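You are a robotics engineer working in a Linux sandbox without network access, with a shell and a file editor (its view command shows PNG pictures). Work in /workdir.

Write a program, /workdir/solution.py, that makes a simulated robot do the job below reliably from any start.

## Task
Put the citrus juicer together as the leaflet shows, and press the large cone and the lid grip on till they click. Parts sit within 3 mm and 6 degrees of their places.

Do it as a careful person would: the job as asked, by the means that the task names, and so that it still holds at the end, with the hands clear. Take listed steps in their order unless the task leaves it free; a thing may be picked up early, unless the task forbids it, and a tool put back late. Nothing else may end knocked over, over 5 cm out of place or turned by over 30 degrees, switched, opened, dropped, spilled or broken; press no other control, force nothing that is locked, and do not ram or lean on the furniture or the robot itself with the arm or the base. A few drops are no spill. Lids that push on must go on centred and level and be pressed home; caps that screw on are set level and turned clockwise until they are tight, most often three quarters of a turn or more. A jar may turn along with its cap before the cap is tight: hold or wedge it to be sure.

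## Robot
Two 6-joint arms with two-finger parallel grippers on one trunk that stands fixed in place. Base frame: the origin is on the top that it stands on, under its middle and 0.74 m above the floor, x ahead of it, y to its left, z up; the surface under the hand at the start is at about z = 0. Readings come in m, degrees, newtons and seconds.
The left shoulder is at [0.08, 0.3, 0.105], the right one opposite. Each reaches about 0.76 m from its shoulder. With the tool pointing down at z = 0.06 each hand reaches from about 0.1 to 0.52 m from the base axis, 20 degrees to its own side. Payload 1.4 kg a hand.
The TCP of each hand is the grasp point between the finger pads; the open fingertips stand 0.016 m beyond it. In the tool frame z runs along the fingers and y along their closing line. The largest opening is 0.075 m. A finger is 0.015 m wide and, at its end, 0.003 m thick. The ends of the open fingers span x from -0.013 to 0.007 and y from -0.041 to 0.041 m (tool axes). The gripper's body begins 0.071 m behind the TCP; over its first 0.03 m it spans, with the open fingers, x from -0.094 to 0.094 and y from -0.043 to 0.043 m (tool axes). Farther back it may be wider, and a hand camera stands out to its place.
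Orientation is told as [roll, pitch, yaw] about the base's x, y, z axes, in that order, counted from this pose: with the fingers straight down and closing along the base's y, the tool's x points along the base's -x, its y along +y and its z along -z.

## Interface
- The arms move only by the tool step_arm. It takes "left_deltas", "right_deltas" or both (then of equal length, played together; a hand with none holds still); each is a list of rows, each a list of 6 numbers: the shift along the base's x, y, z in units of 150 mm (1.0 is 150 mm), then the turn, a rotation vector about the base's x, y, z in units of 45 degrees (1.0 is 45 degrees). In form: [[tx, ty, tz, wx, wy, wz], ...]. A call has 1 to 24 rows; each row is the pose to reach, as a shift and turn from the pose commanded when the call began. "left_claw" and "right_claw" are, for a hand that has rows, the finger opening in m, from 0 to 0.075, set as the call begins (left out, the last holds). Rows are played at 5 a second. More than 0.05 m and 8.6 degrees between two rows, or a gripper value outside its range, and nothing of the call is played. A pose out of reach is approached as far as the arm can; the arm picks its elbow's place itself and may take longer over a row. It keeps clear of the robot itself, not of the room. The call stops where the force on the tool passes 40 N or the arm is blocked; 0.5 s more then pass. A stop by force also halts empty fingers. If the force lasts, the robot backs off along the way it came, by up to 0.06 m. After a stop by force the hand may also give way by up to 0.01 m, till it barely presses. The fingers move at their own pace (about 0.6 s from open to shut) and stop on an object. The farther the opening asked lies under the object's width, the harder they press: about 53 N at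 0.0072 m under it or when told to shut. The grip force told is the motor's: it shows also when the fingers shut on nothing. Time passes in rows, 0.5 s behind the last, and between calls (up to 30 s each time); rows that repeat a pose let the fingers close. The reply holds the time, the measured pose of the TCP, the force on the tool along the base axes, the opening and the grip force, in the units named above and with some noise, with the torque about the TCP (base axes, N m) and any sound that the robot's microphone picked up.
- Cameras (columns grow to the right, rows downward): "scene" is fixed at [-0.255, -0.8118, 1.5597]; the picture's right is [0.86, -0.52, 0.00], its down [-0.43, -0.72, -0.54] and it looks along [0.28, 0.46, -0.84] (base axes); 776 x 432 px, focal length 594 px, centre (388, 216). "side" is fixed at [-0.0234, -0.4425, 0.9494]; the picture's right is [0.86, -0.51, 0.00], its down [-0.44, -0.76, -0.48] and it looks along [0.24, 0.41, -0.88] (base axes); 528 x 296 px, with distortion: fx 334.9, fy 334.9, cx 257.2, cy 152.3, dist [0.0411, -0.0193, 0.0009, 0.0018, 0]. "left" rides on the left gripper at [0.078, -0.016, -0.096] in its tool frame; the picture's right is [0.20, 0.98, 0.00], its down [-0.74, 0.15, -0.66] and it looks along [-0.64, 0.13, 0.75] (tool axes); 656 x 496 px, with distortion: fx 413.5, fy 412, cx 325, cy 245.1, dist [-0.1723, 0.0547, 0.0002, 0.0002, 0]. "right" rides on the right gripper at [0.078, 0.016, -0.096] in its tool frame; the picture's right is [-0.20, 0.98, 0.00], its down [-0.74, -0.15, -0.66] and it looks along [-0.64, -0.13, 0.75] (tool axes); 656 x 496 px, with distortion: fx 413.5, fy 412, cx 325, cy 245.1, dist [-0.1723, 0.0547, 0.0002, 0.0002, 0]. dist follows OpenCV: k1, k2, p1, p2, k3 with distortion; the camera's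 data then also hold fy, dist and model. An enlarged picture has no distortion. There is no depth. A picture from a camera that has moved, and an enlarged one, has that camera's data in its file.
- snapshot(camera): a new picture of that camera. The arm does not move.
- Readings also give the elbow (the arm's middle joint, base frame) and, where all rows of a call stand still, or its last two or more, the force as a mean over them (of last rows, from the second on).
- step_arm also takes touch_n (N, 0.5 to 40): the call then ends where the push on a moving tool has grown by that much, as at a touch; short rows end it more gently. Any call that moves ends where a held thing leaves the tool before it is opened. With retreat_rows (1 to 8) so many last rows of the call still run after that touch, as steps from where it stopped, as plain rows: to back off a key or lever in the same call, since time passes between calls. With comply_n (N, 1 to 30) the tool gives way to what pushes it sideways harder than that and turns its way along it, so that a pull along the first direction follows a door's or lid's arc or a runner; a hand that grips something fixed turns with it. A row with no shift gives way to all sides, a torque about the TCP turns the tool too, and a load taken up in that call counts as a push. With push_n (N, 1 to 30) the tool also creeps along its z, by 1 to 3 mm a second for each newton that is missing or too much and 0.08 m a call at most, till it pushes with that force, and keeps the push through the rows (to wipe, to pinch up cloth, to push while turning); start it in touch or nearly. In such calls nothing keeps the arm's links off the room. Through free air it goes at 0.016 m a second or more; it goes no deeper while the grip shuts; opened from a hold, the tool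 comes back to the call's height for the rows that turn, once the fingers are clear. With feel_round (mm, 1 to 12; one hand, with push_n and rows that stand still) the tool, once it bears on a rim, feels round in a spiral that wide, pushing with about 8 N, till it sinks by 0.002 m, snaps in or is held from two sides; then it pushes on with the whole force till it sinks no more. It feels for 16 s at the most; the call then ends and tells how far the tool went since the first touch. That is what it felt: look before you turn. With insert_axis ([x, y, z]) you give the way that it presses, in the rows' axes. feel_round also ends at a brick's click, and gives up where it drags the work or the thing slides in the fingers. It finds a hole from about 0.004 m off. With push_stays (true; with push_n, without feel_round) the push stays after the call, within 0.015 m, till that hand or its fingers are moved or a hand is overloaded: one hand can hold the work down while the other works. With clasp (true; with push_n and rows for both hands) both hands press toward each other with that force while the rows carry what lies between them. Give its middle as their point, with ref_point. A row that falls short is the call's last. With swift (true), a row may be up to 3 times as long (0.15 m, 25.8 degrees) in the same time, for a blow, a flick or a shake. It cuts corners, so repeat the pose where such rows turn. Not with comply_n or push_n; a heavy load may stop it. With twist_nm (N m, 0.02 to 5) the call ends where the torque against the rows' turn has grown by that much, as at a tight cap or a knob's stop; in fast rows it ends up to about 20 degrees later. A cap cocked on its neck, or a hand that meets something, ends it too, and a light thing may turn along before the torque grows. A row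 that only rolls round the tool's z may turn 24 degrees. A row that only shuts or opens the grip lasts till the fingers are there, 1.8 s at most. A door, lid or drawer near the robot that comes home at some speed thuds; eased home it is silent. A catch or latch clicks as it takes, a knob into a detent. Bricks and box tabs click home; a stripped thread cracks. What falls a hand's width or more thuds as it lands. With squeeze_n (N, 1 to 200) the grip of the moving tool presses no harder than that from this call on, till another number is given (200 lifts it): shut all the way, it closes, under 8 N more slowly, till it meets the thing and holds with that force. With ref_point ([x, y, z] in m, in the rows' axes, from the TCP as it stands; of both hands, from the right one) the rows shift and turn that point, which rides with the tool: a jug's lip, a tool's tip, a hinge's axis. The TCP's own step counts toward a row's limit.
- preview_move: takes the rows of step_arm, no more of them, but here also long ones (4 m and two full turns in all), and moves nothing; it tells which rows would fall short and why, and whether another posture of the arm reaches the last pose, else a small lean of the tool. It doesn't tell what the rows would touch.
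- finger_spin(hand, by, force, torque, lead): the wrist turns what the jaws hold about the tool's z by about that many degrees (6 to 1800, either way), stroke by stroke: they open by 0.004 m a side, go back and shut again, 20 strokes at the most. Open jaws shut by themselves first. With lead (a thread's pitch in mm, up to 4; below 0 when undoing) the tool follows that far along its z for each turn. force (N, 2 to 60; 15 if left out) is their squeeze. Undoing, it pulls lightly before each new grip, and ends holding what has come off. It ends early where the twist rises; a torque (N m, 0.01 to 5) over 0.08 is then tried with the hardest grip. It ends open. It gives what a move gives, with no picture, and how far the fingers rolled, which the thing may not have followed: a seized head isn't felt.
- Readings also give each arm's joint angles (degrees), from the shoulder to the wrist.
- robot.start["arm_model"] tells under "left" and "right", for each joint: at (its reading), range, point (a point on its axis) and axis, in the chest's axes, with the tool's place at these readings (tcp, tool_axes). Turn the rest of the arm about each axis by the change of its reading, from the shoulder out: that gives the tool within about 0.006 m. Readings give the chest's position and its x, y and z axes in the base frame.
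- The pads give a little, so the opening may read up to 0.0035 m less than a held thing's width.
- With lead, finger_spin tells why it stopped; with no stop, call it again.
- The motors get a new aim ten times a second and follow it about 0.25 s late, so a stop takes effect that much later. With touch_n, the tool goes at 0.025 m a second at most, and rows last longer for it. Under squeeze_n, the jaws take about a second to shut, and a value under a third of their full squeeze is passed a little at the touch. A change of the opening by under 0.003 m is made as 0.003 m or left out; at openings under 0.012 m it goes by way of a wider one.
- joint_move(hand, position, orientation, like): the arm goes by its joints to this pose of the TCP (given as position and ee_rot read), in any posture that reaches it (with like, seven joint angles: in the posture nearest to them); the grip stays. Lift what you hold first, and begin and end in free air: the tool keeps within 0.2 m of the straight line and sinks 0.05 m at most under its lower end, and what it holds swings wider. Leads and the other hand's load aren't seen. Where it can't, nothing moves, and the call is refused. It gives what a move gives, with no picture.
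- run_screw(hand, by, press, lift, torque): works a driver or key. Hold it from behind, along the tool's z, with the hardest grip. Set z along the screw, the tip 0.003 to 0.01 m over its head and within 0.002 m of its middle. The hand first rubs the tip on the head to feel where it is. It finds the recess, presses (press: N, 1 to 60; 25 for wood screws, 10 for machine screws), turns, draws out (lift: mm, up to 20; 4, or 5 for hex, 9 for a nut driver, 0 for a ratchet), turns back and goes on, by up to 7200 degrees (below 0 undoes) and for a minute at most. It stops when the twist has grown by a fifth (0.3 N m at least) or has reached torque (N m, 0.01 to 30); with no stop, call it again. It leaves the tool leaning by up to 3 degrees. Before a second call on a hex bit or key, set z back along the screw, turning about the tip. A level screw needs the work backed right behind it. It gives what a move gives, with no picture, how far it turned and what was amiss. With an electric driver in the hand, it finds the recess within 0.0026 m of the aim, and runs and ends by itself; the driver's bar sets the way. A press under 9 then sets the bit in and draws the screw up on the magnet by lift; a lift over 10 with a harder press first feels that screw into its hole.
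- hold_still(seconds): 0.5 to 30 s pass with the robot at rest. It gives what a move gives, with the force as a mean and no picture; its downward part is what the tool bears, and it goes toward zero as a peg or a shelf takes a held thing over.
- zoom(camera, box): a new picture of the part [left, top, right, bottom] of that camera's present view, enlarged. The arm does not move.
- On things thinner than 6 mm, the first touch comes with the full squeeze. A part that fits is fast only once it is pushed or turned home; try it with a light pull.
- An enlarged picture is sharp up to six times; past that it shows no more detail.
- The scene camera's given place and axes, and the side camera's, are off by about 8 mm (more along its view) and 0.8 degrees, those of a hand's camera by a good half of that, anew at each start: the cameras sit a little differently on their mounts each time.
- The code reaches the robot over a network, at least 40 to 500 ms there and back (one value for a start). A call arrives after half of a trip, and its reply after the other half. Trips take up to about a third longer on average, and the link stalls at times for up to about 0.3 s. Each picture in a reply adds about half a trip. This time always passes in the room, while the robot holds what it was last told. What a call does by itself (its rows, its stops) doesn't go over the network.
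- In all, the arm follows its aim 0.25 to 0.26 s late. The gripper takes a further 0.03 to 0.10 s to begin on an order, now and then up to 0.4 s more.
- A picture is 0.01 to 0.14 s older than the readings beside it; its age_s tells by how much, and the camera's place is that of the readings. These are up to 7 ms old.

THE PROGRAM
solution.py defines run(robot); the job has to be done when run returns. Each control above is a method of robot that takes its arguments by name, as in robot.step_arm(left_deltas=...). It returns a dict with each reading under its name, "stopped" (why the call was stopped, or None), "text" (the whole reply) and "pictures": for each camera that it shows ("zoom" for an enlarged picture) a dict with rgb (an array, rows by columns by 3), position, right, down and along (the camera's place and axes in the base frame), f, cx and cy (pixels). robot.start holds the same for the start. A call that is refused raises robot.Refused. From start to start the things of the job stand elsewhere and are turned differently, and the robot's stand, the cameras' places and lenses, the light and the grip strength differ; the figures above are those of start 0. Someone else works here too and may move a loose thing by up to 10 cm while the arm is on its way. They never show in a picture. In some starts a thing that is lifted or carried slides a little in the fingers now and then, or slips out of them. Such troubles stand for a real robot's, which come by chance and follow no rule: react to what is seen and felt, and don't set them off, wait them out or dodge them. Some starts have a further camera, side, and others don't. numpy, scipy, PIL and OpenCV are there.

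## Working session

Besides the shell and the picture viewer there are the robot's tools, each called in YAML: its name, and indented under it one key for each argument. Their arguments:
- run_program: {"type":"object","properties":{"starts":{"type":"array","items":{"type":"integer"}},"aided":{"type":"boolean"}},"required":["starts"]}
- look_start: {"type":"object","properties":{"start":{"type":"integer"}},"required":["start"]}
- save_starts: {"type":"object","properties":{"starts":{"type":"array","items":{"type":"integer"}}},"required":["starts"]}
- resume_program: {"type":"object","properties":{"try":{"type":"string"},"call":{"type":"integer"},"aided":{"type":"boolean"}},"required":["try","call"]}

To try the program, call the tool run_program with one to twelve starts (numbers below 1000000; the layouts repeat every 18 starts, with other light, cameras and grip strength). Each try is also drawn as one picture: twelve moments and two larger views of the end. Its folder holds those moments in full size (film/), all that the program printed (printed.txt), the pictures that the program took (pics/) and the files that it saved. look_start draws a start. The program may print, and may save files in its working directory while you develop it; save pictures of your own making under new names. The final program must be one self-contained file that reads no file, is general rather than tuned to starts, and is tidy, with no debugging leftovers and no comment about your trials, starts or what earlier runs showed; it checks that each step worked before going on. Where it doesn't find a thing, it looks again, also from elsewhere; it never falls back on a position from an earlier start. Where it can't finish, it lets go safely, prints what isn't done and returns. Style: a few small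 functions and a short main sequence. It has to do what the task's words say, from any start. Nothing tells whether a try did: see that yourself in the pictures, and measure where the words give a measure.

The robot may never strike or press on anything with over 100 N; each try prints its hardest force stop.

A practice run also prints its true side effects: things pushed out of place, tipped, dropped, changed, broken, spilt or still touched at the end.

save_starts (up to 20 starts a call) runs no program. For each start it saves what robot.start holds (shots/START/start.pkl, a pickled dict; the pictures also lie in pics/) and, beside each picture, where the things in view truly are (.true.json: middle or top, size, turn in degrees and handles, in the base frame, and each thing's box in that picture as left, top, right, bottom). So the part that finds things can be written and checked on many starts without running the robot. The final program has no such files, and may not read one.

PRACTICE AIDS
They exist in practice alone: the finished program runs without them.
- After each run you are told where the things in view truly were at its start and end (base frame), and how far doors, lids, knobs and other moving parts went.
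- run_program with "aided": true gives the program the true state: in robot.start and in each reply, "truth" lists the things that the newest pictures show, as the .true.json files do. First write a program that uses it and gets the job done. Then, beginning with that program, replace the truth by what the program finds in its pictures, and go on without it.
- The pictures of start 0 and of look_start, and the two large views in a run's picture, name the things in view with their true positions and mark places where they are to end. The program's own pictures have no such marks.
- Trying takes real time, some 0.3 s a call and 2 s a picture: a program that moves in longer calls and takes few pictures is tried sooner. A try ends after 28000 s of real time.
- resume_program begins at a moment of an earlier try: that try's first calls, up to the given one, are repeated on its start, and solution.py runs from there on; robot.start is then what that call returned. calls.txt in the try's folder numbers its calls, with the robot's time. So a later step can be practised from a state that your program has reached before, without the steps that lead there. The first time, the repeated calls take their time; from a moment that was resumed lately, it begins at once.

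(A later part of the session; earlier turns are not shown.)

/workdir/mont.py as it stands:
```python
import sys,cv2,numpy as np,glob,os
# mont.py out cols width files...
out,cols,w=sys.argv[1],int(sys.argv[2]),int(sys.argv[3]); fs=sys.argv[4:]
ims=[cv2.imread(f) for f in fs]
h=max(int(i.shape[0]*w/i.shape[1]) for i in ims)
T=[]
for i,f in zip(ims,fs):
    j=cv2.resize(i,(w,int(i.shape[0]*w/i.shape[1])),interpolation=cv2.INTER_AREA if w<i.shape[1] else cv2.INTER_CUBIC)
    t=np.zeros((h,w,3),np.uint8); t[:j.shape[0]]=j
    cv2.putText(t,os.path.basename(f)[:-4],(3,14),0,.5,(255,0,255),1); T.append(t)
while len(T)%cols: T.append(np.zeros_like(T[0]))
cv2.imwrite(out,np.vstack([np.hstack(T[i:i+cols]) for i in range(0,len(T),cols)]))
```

View /workdir/v/a.png

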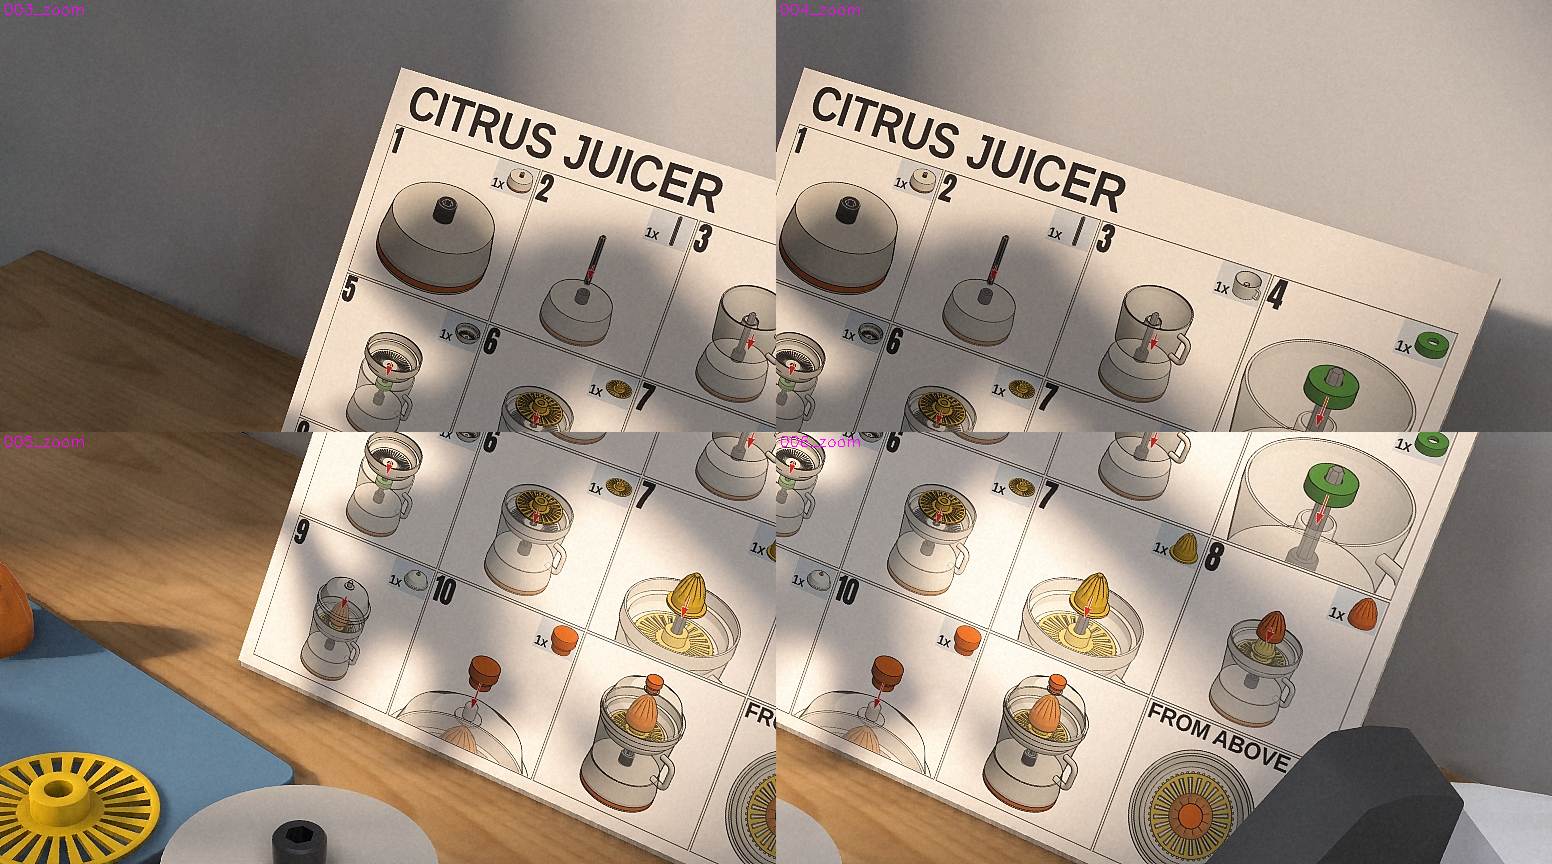

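View /workdir/v/b.png

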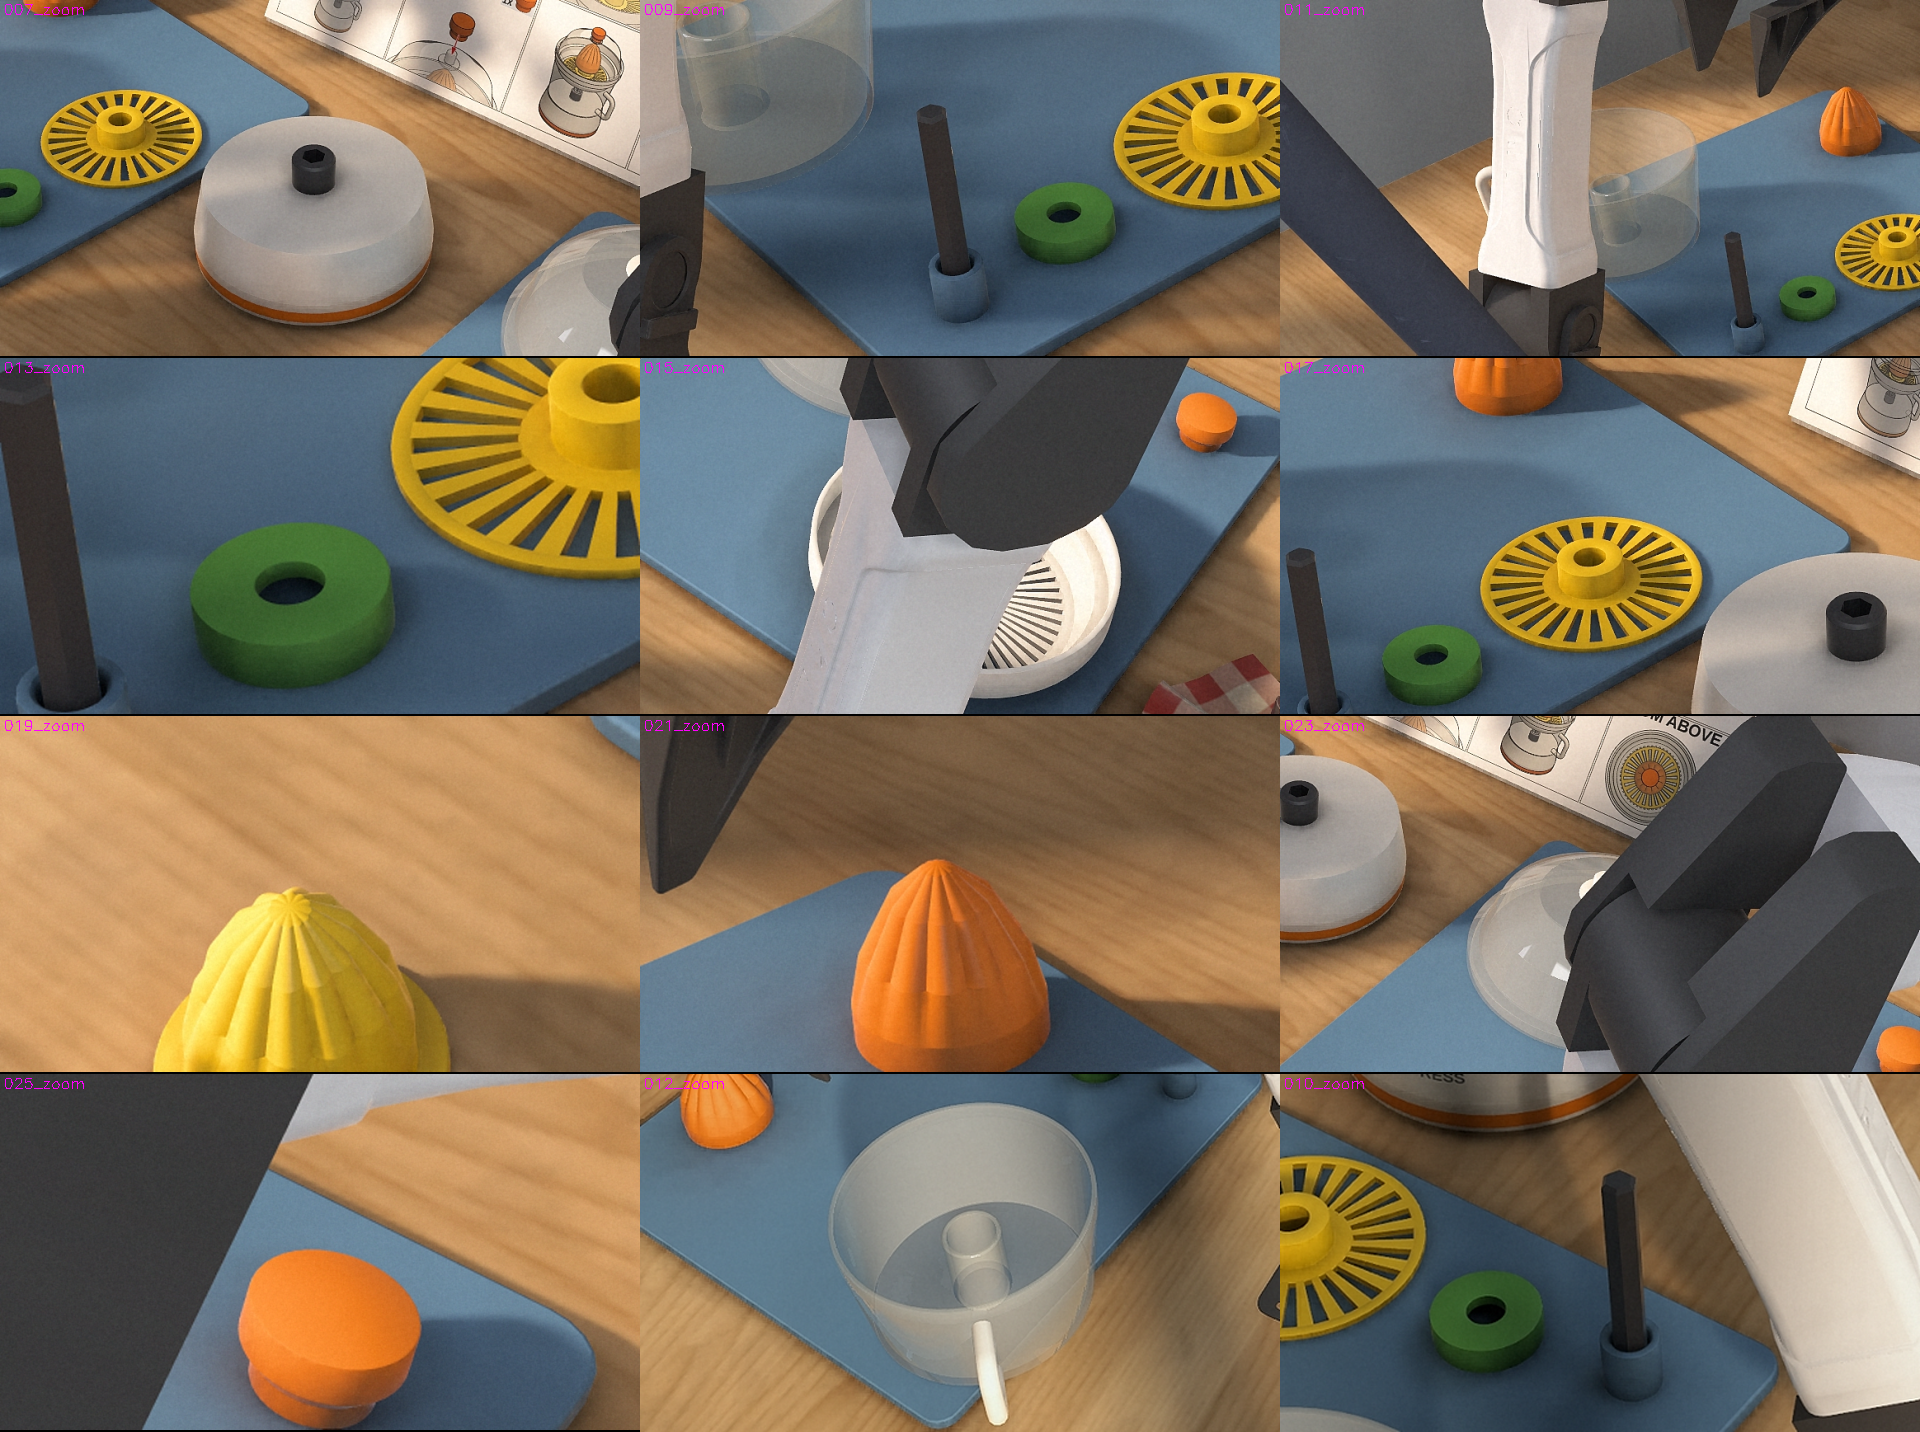

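```bash
cd /workdir
cat > kin.py <<'E'
import numpy as np,pickle
from scipy.spatial.transform import Rotation as Rot
import cv2
def rotv(v): return cv2.Rodrigues(np.asarray(v,float))[0]
def logr(R): return Rot.from_matrix(R).as_rotvec()
def pose(R,p):
    T=np.eye(4);T[:3,:3]=R;T[:3,3]=p;return T
DOWN=np.diag([-1.,1,-1])
J=[0,1,3,4,5,6]
class Kin:
    def __init__(s,start,side):
        m=start['arm_model'][side]; c=np.array(start['chest position'])
        s.at=np.radians(m['at'])[J]; s.rng=np.radians(m['range'])[J]
        s.pt=np.array(m['point'])[J]+c; s.ax=np.array(m['axis'])[J]; s.ax/=np.linalg.norm(s.ax,axis=1)[:,None]
        s.T0=pose(Rot.from_matrix(np.array(m['tool_axes']).T).as_matrix(),np.array(m['tcp'])+c)
    def fk(s,q,jac=False):
        T=np.eye(4);A=[];P=[]
        for a,p,d in zip(s.ax,s.pt,q-s.at):
            A.append(T[:3,:3]@a);P.append(T[:3,:3]@p+T[:3,3])
            R=rotv(a*d);T=T@pose(R,p-R@p)
        T=T@s.T0
        if jac:
            A=np.array(A);P=np.array(P)
            return T,np.vstack([np.cross(A,T[:3,3]-P).T,A.T]),P
        return T
    def ik(s,G,q=None):
        if q is None:
            q=s.at.copy(); d=G[:3,3]-G[:3,2]*.16-s.pt[0]; q[0]=np.arctan2(d[1],d[0])*s.ax[0][2]
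        for i in range(60):
            T,Jm,_=s.fk(q,True)
            e=np.r_[G[:3,3]-T[:3,3],.2*logr(G[:3,:3]@T[:3,:3].T)];Jm[3:]*=.2
            if np.linalg.norm(e)<1e-4: break
            d=np.linalg.solve(Jm.T@Jm+1e-5*np.eye(6),Jm.T@e); q=q+d*min(1,.4/abs(d).max())
            q=np.clip(q,s.rng[:,0],s.rng[:,1])
        return q,np.linalg.norm(e)
def tool(az,tilt):
    return rotv([0,0,np.radians(az)])@rotv([0,-np.radians(tilt),0])@DOWN
E
python3 -c "
from kin import *
st=pickle.load(open('shots/0/start.pkl','rb'))
k=Kin(st,'right')
print(k.T0, Rot.from_euler('xyz',st['right_ee_rot'],degrees=True).as_matrix()@DOWN)
print('max z (margin 4deg, elbow>=20) per r; rows: tilt, az')
rs=[.17,.25,.3,.35,.4,.45,.5,.55,.58]
print(rs)
for tilt,az in [(-20,0),(-10,0),(0,0),(10,0),(15,0),(20,0),(25,0),(30,0),(35,0),(40,0),(45,0),(50,0),(60,0),(30,30),(30,60),(30,90),(-30,110),(-45,110),(-60,110),(-75,100),(-90,90)]:
    o=[]
    for r in rs:
        ok=[]
        for z in np.arange(0.02,.42,.02):
            q,e=k.ik(pose(tool(az,tilt),[.06+r,-.3,z]))
            mg=np.degrees(np.minimum(q-k.rng[:,0],k.rng[:,1]-q))
            if e<1e-3 and mg.min()>3 and np.degrees(q[2])>28: ok.append(z)
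        o.append('%.2f-%.2f'%(min(ok),max(ok)) if ok else '    -    ')
    print('%4d %4d'%(tilt,az),*o)
"

```

```text
[[-0.99976958 -0.01032669 -0.01881872  0.3987    ]
 [-0.01057236  0.99985957  0.01300216 -0.2945    ]
 [ 0.01868181  0.01319813 -0.99973837  0.1221    ]
 [ 0.          0.          0.          1.        ]] [[-0.99976089 -0.01020274 -0.01934073]
 [-0.01046985  0.99985051  0.0137604 ]
 [ 0.01919744  0.01395961 -0.99971825]]
max z (margin 4deg, elbow>=20) per r; rows: tilt, az
[0.17, 0.25, 0.3, 0.35, 0.4, 0.45, 0.5, 0.55, 0.58]
 -20    0 0.02-0.10 0.02-0.08 0.02-0.04     -         -         -         -         -         -    
 -10    0 0.02-0.12 0.02-0.12 0.02-0.10 0.02-0.06 0.02-0.02     -         -         -         -    
   0    0 0.02-0.16 0.02-0.16 0.02-0.14 0.02-0.12 0.02-0.10 0.02-0.04     -         -         -    
  10    0 0.02-0.18 0.02-0.20 0.02-0.20 0.02-0.18 0.02-0.16 0.02-0.12 0.02-0.02     -         -    
  15    0 0.02-0.20 0.02-0.22 0.02-0.22 0.02-0.20 0.02-0.18 0.02-0.14 0.02-0.08     -         -    
  20    0 0.02-0.22 0.02-0.24 0.02-0.24 0.02-0.24 0.02-0.22 0.02-0.18 0.02-0.12     -         -    
  25    0 0.02-0.24 0.02-0.26 0.02-0.26 0.02-0.26 0.02-0.24 0.02-0.22 0.02-0.16 0.02-0.06     -    
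  30    0 0.02-0.26 0.02-0.28 0.02-0.28 0.02-0.28 0.02-0.26 0.02-0.24 0.02-0.18 0.02-0.12 0.02-0.04
  35    0 0.02-0.28 0.02-0.30 0.02-0.32 0.02-0.30 0.02-0.30 0.02-0.26 0.02-0.22 0.02-0.16 0.02-0.10
  40    0 0.02-0.30 0.02-0.34 0.02-0.34 0.02-0.34 0.02-0.32 0.02-0.30 0.02-0.24 0.02-0.20 0.02-0.14
  45    0 0.02-0.32 0.02-0.36 0.02-0.36 0.02-0.36 0.02-0.34 0.02-0.32 0.02-0.28 0.02-0.22 0.02-0.18
  50    0 0.02-0.34 0.02-0.38 0.02-0.38 0.02-0.38 0.02-0.36 0.02-0.34 0.02-0.30 0.02-0.26 0.02-0.22
  60    0 0.10-0.40 0.04-0.40 0.02-0.40 0.02-0.40 0.02-0.40 0.02-0.38 0.02-0.36 0.02-0.32 0.02-0.28
  30   30 0.02-0.22 0.02-0.26 0.02-0.26 0.02-0.26 0.02-0.24 0.02-0.22 0.02-0.18 0.02-0.10 0.02-0.02
  30   60 0.02-0.16 0.02-0.20 0.02-0.22 0.02-0.20 0.02-0.20 0.02-0.16 0.02-0.12     -         -    
  30   90 0.02-0.10 0.02-0.14 0.02-0.14 0.02-0.12 0.02-0.10 0.02-0.06     -         -         -    
 -30  110 0.02-0.14 0.02-0.18 0.02-0.20 0.02-0.20 0.02-0.18 0.02-0.16 0.02-0.12     -         -    
 -45  110 0.02-0.12 0.02-0.18 0.02-0.20 0.02-0.20 0.02-0.20 0.02-0.16 0.02-0.14 0.02-0.08     -    
 -60  110 0.02-0.12 0.02-0.16 0.02-0.18 0.02-0.20 0.02-0.20 0.02-0.22 0.02-0.18 0.02-0.12     -    
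 -75  100 0.02-0.08 0.02-0.06 0.02-0.06 0.02-0.04 0.02-0.02     -         -         -         -    
 -90   90     -         -         -         -         -         -         -         -         -    
```

```bash
cd /workdir; cat > dev.py <<'E'
LOG=[]
class Arm(Kin):
    def __init__(s,robot,side):
        st=robot.start
        super().__init__(st,side); s.robot=robot; s.side=side; s.read(st); s.sh=s.pt[0]
    def read(s,r):
        n=s.side
        s.T=pose(Rot.from_euler('xyz',r[n+'_ee_rot'],degrees=True).as_matrix()@DOWN,r[n+'_position'])
        s.q=np.radians(r[n+'_joint angles'])[J]; s.F=np.array(r[n+'_wrist_force']); s.w=r[n+'_grip_width']; s.r=r
    def step(s,rows,claw=None,**kw):
        kw[s.side+'_deltas']=[[float(x) for x in np.r_[np.array(r[:3])/.15,np.degrees(r[3:])/45]] for r in rows]
        if claw is not None: kw[s.side+'_claw']=float(claw)
        r=s.robot.step_arm(**kw); s.read(r); LOG.append(('step',s.side,kw,{k:v for k,v in r.items() if k!='pictures'}))
        ex=[l for l in r['text'].split('\n') if not l.startswith(('t:','left_','right_','chest','left joints','right joints'))]
        if ex or r['stopped']: print('   !',r['stopped'],ex)
        return r
    def delta(s,G,T=None):
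        T=s.T if T is None else T
        return np.r_[G[:3,3]-T[:3,3],logr(G[:3,:3]@T[:3,:3].T)]
    def line(s,G,stepm=.02,hold=0,**kw):
        d=s.delta(G); n=int(min(24-hold,max(2,np.ceil(np.linalg.norm(d[:3])/stepm),np.ceil(np.linalg.norm(d[3:])/.1))))
        return s.step([d*min(1,(i+1)/n) for i in range(n+hold)],**kw)
    def swing(s,G,**kw):
        q,e=s.ik(G)
        if e>1e-3: print('unreachable',G[:3,3],e)
        q0=s.q; T0=s.fk(q0); P=[s.fk(q0+(q-q0)*t) for t in np.linspace(0,1,21)]
        D=np.array([s.delta(b,a) for a,b in zip(P,P[1:])])
        n=int(max(3,20*1.57*max(np.linalg.norm(D[:,:3],axis=1).max()/.045,np.linalg.norm(D[:,3:],axis=1).max()/.135)+1))
        P=[s.fk(q0+(q-q0)*(1-np.cos(np.pi*(i+1)/n))/2) for i in range(n)]
        for i in range(0,n,24):
            r=s.step([s.delta(p,T0) for p in P[i:i+24]],**kw); T0=P[min(n,i+24)-1]
        return r
    def az(s,p): return np.degrees(np.arctan2(p[1]-s.sh[1],p[0]-s.sh[0]))
    def at_(s,p,tilt,daz=0): return pose(tool(s.az(p)+daz,tilt),p)
    def snap(s,tag=''):
        r=s.robot.snapshot(camera=s.side); p=r['pictures'][s.side]
        LOG.append(('pic',s.side,tag,p,s.T.copy(),s.q.copy(),s.w,r.get('truth'))); return p
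    def zoom(s,box,tag=''):
        r=s.robot.zoom(camera=s.side,box=[int(b) for b in box]); p=r['pictures']['zoom']
        LOG.append(('pic',s.side,tag,p,s.T.copy(),s.q.copy(),s.w,r.get('truth'))); return p
def proj(p,X):
    d=np.array(X)-p['position']; z=d@p['along']
    return np.array([p['cx']+p['f']*(d@p['right'])/z,p['cy']+p['f']*(d@p['down'])/z]),z
def szoom(robot,cam,X,rad,tag=''):
    p=robot.start['pictures'][cam]; (u,v),z=proj(p,X); h=max(rad*p['f']/z,p['rgb'].shape[0]/12)
    try: r=robot.zoom(camera=cam,box=[int(u-h),int(v-h),int(u+h),int(v+h)])
    except robot.Refused as e: print(e); return
    LOG.append(('spic',cam,tag,r['pictures']['zoom'],r.get('truth'))); return r
def run(robot):
    np.set_printoptions(precision=4,suppress=True,linewidth=200)
    try: main(robot)
    finally: pickle.dump(LOG,open('log.pkl','wb'))
E
cat > e1.py <<'E'
def main(robot):
    T={t['name']:np.array(t['centre']) for t in robot.start['truth']}
    L,R=Arm(robot,'left'),Arm(robot,'right')
    for a in (L,R):
        sg=1 if a is L else -1
        for p,tilt,daz in [([.30,.3*sg,.25],25,0),([.27,.16*sg,.25],25,0),([.12,.08*sg,.25],25,0),([.27,.44*sg,.25],25,0)]:
            G=a.at_(p,tilt,daz); a.swing(G); print(a.side,a.delta(G),a.F); a.line(G); print('  ',a.delta(G),a.F)
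            a.snap('survey')
    R.swing(R.at_([.3,-.3,.25],30))
    G=pose(tool(0,25),[.40,.10,.22]); L.swing(G); L.snap('leaf')
    for b in ([0,0,328,248],[328,0,656,248]): L.zoom(b)
    G=pose(tool(0,5),[.36,.10,.15]); L.swing(G); L.snap('leaf')
    G=pose(tool(0,45),[.42,.10,.32]); L.swing(G); L.snap('leaf')
    for b in ([60,0,328,200],[328,0,596,200],[60,150,328,350],[328,150,596,350]): L.zoom(b)
    G=pose(tool(0,20),[.33,.12,.17]); L.swing(G)
    szoom(robot,'scene',[.31,.12,.22],.13);szoom(robot,'side',[.31,.12,.22],.13)
    R.swing(pose(tool(80,60),[.28,-.1,.25])); R.snap('other')
    L.swing(pose(tool(-70,20),[.33,.12,.17]));R.snap('other')
    szoom(robot,'scene',[.31,.12,.22],.13);szoom(robot,'side',[.31,.12,.22],.13)
    for w in (.05,.025,0):
        L.step([np.zeros(6)]*3,claw=w); print(L.w); L.snap('w')
    R.snap('other')
    print(robot.snapshot(camera='left').keys())
E
cat kin.py dev.py e1.py > solution.py
```

```text
(no output)
```

run_program:
  starts: [16]
  aided: true

```text
start 16: the program ran to its end; ended at 66 s after 54 calls; force stops 0; side effects: none; picture: runs/003_start16/film.png
truly, at the start (base frame, m): juicer motor base middle [0.385, 0.097, 0.038], turned -1.0 degrees; drive shaft middle [0.257, 0.276, 0.062], turned -89.0 degrees; juice jug middle [0.21, 0.475, 0.051], turned -51.0 degrees; green collar middle [0.324, 0.284, 0.015], turned -167.0 degrees; white strainer middle [0.263, -0.27, 0.028], turned 180.0 degrees; pulp disc middle [0.444, 0.313, 0.017], turned -136.0 degrees; small cone middle [0.232, -0.07, 0.031], turned 46.0 degrees; juicer lid middle [0.445, -0.11, 0.045], turned -90.0 degrees; large cone middle [0.527, 0.48, 0.037], turned -119.0 degrees; lid grip middle [0.494, -0.304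, 0.019], turned 116.0 degrees; blue drying board middle [0.375, 0.398, 0.017], turned -89.0 degrees; blue drying board middle [0.375, -0.18, 0.004], turned -90.0 degrees; red napkin middle [0.308, -0.472, 0.021], its own corners [[0.313, -0.452, 0.001], [0.404, -0.496, 0.002], [0.371, -0.39, 0.001], [0.207, -0.434, 0.001]], 33% lying open; juicer leaflet middle [0.665, 0.123, 0.133], turned -93.0 degrees
truly, at the end (base frame, m): juicer motor base middle [0.385, 0.097, 0.038], turned -1.0 degrees; drive shaft middle [0.257, 0.276, 0.062], turned -89.0 degrees; juice jug middle [0.21, 0.475, 0.051], turned -51.0 degrees; green collar middle [0.324, 0.284, 0.015], turned -167.0 degrees; white strainer middle [0.263, -0.27, 0.028], turned 180.0 degrees; pulp disc middle [0.444, 0.313, 0.017], turned -136.0 degrees; small cone middle [0.232, -0.07, 0.031], turned 46.0 degrees; juicer lid middle [0.445, -0.11, 0.045], turned -90.0 degrees; large cone middle [0.527, 0.48, 0.037], turned -119.0 degrees; lid grip middle [0.494, -0.304, 0.019], turned 116.0 degrees; blue drying board middle [0.375, -0.18, 0.004], turned -90.0 degrees; blue drying board middle [0.375, 0.398, 0.017], turned -89.0 degrees; juicer leaflet middle [0.665, 0.123, 0.133], turned -93.0 degrees; red napkin middle [0.308, -0.472, 0.021], its own corners [[0.313, -0.452, 0.001], [0.404, -0.496, 0.002], [0.371, -0.39, 0.001], [0.207, -0.434, 0.001]], 33% lying open
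left [-0.0055  0.004  -0.0019  0.0094  0.0175 -0.0002] [ 1.2 -0.5  2.7]
   [-0.0006 -0.0008  0.0005  0.0032  0.     -0.0033] [ 2.5 -1.1  2.5]
left [ 0.008  -0.0038  0.0032 -0.0137 -0.0118  0.0127] [-0.9  2.2 -3.1]
   [ 0.003  -0.0016  0.0016 -0.0127 -0.0104  0.0022] [-1.3  0.9 -4.4]
left [-0.0056  0.0046 -0.0038  0.0139  0.0022 -0.0039] [ 1.8 -1.1  3.5]
   [-0.0011  0.0022 -0.0006  0.0055 -0.0002  0.0031] [ 1.4 -2.1  2.3]
left [ 0.006   0.0001  0.004   0.0054 -0.0279 -0.0167] [-0.5 -1.6 -3.4]
   [ 0.0017 -0.0007  0.0017  0.0029 -0.0044 -0.0064] [-0.4 -1.  -3.8]
right [-0.0054 -0.0027 -0.0019 -0.0126  0.0123 -0.002 ] [2.3 0.5 2.7]
   [-0.0005 -0.0002  0.0001 -0.0032  0.0052 -0.001 ] [2.6 0.5 2.1]
right [ 0.0065  0.0044  0.0031  0.0144 -0.0072 -0.0045] [-1.2 -1.9 -2.5]
   [ 0.001   0.0007  0.0006  0.0114 -0.0028 -0.001 ] [-1.9 -2.  -2.9]
right [-0.0055 -0.0066 -0.0038 -0.0168  0.0047  0.0092] [1.9 1.  2.6]
   [ 0.0012 -0.0006 -0.0009 -0.0055 -0.0002 -0.0055] [0.3 1.1 2.2]
right [ 0.0061  0.0028  0.004  -0.0099 -0.0291  0.008 ] [-1.1  3.1 -3.4]
   [ 0.0028  0.0023  0.0034 -0.007  -0.0163  0.0006] [-1.8 -0.2 -2.2]
0.05
0.025
0.0
dict_keys(['stopped', 'text', 'taken', 'truth', 'pictures'])
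```

```bash
cd /workdir; P=runs/003_start16/pics; ls runs/003_start16; ls $P/*.png | xargs -n1 basename | tr '\n' ' '; F=($(ls $P/*.png | tail -n +5)); python3 mont.py v/a.png 4 480 ${F[@]:0:8}; python3 mont.py v/b.png 3 600 ${F[@]:8:9}; python3 mont.py v/c.png 3 600 ${F[@]:17:10}
```

```text
calls.txt
film
film.png
log.pkl
pics
printed.txt
solution.py
000_left.png 000_right.png 000_scene.png 000_side.png 003_left.png 007_left.png 010_left.png 015_left.png 018_right.png 022_right.png 025_right.png 030_right.png 034_left.png 035_zoom.png 036_zoom.png 038_left.png 041_left.png 042_zoom.png 043_zoom.png 044_zoom.png 045_zoom.png 047_zoom.png 048_zoom.png 051_right.png 053_right.png 054_zoom.png 055_zoom.png 058_left.png 060_left.png 062_left.png 063_right.png 064_left.png 
```

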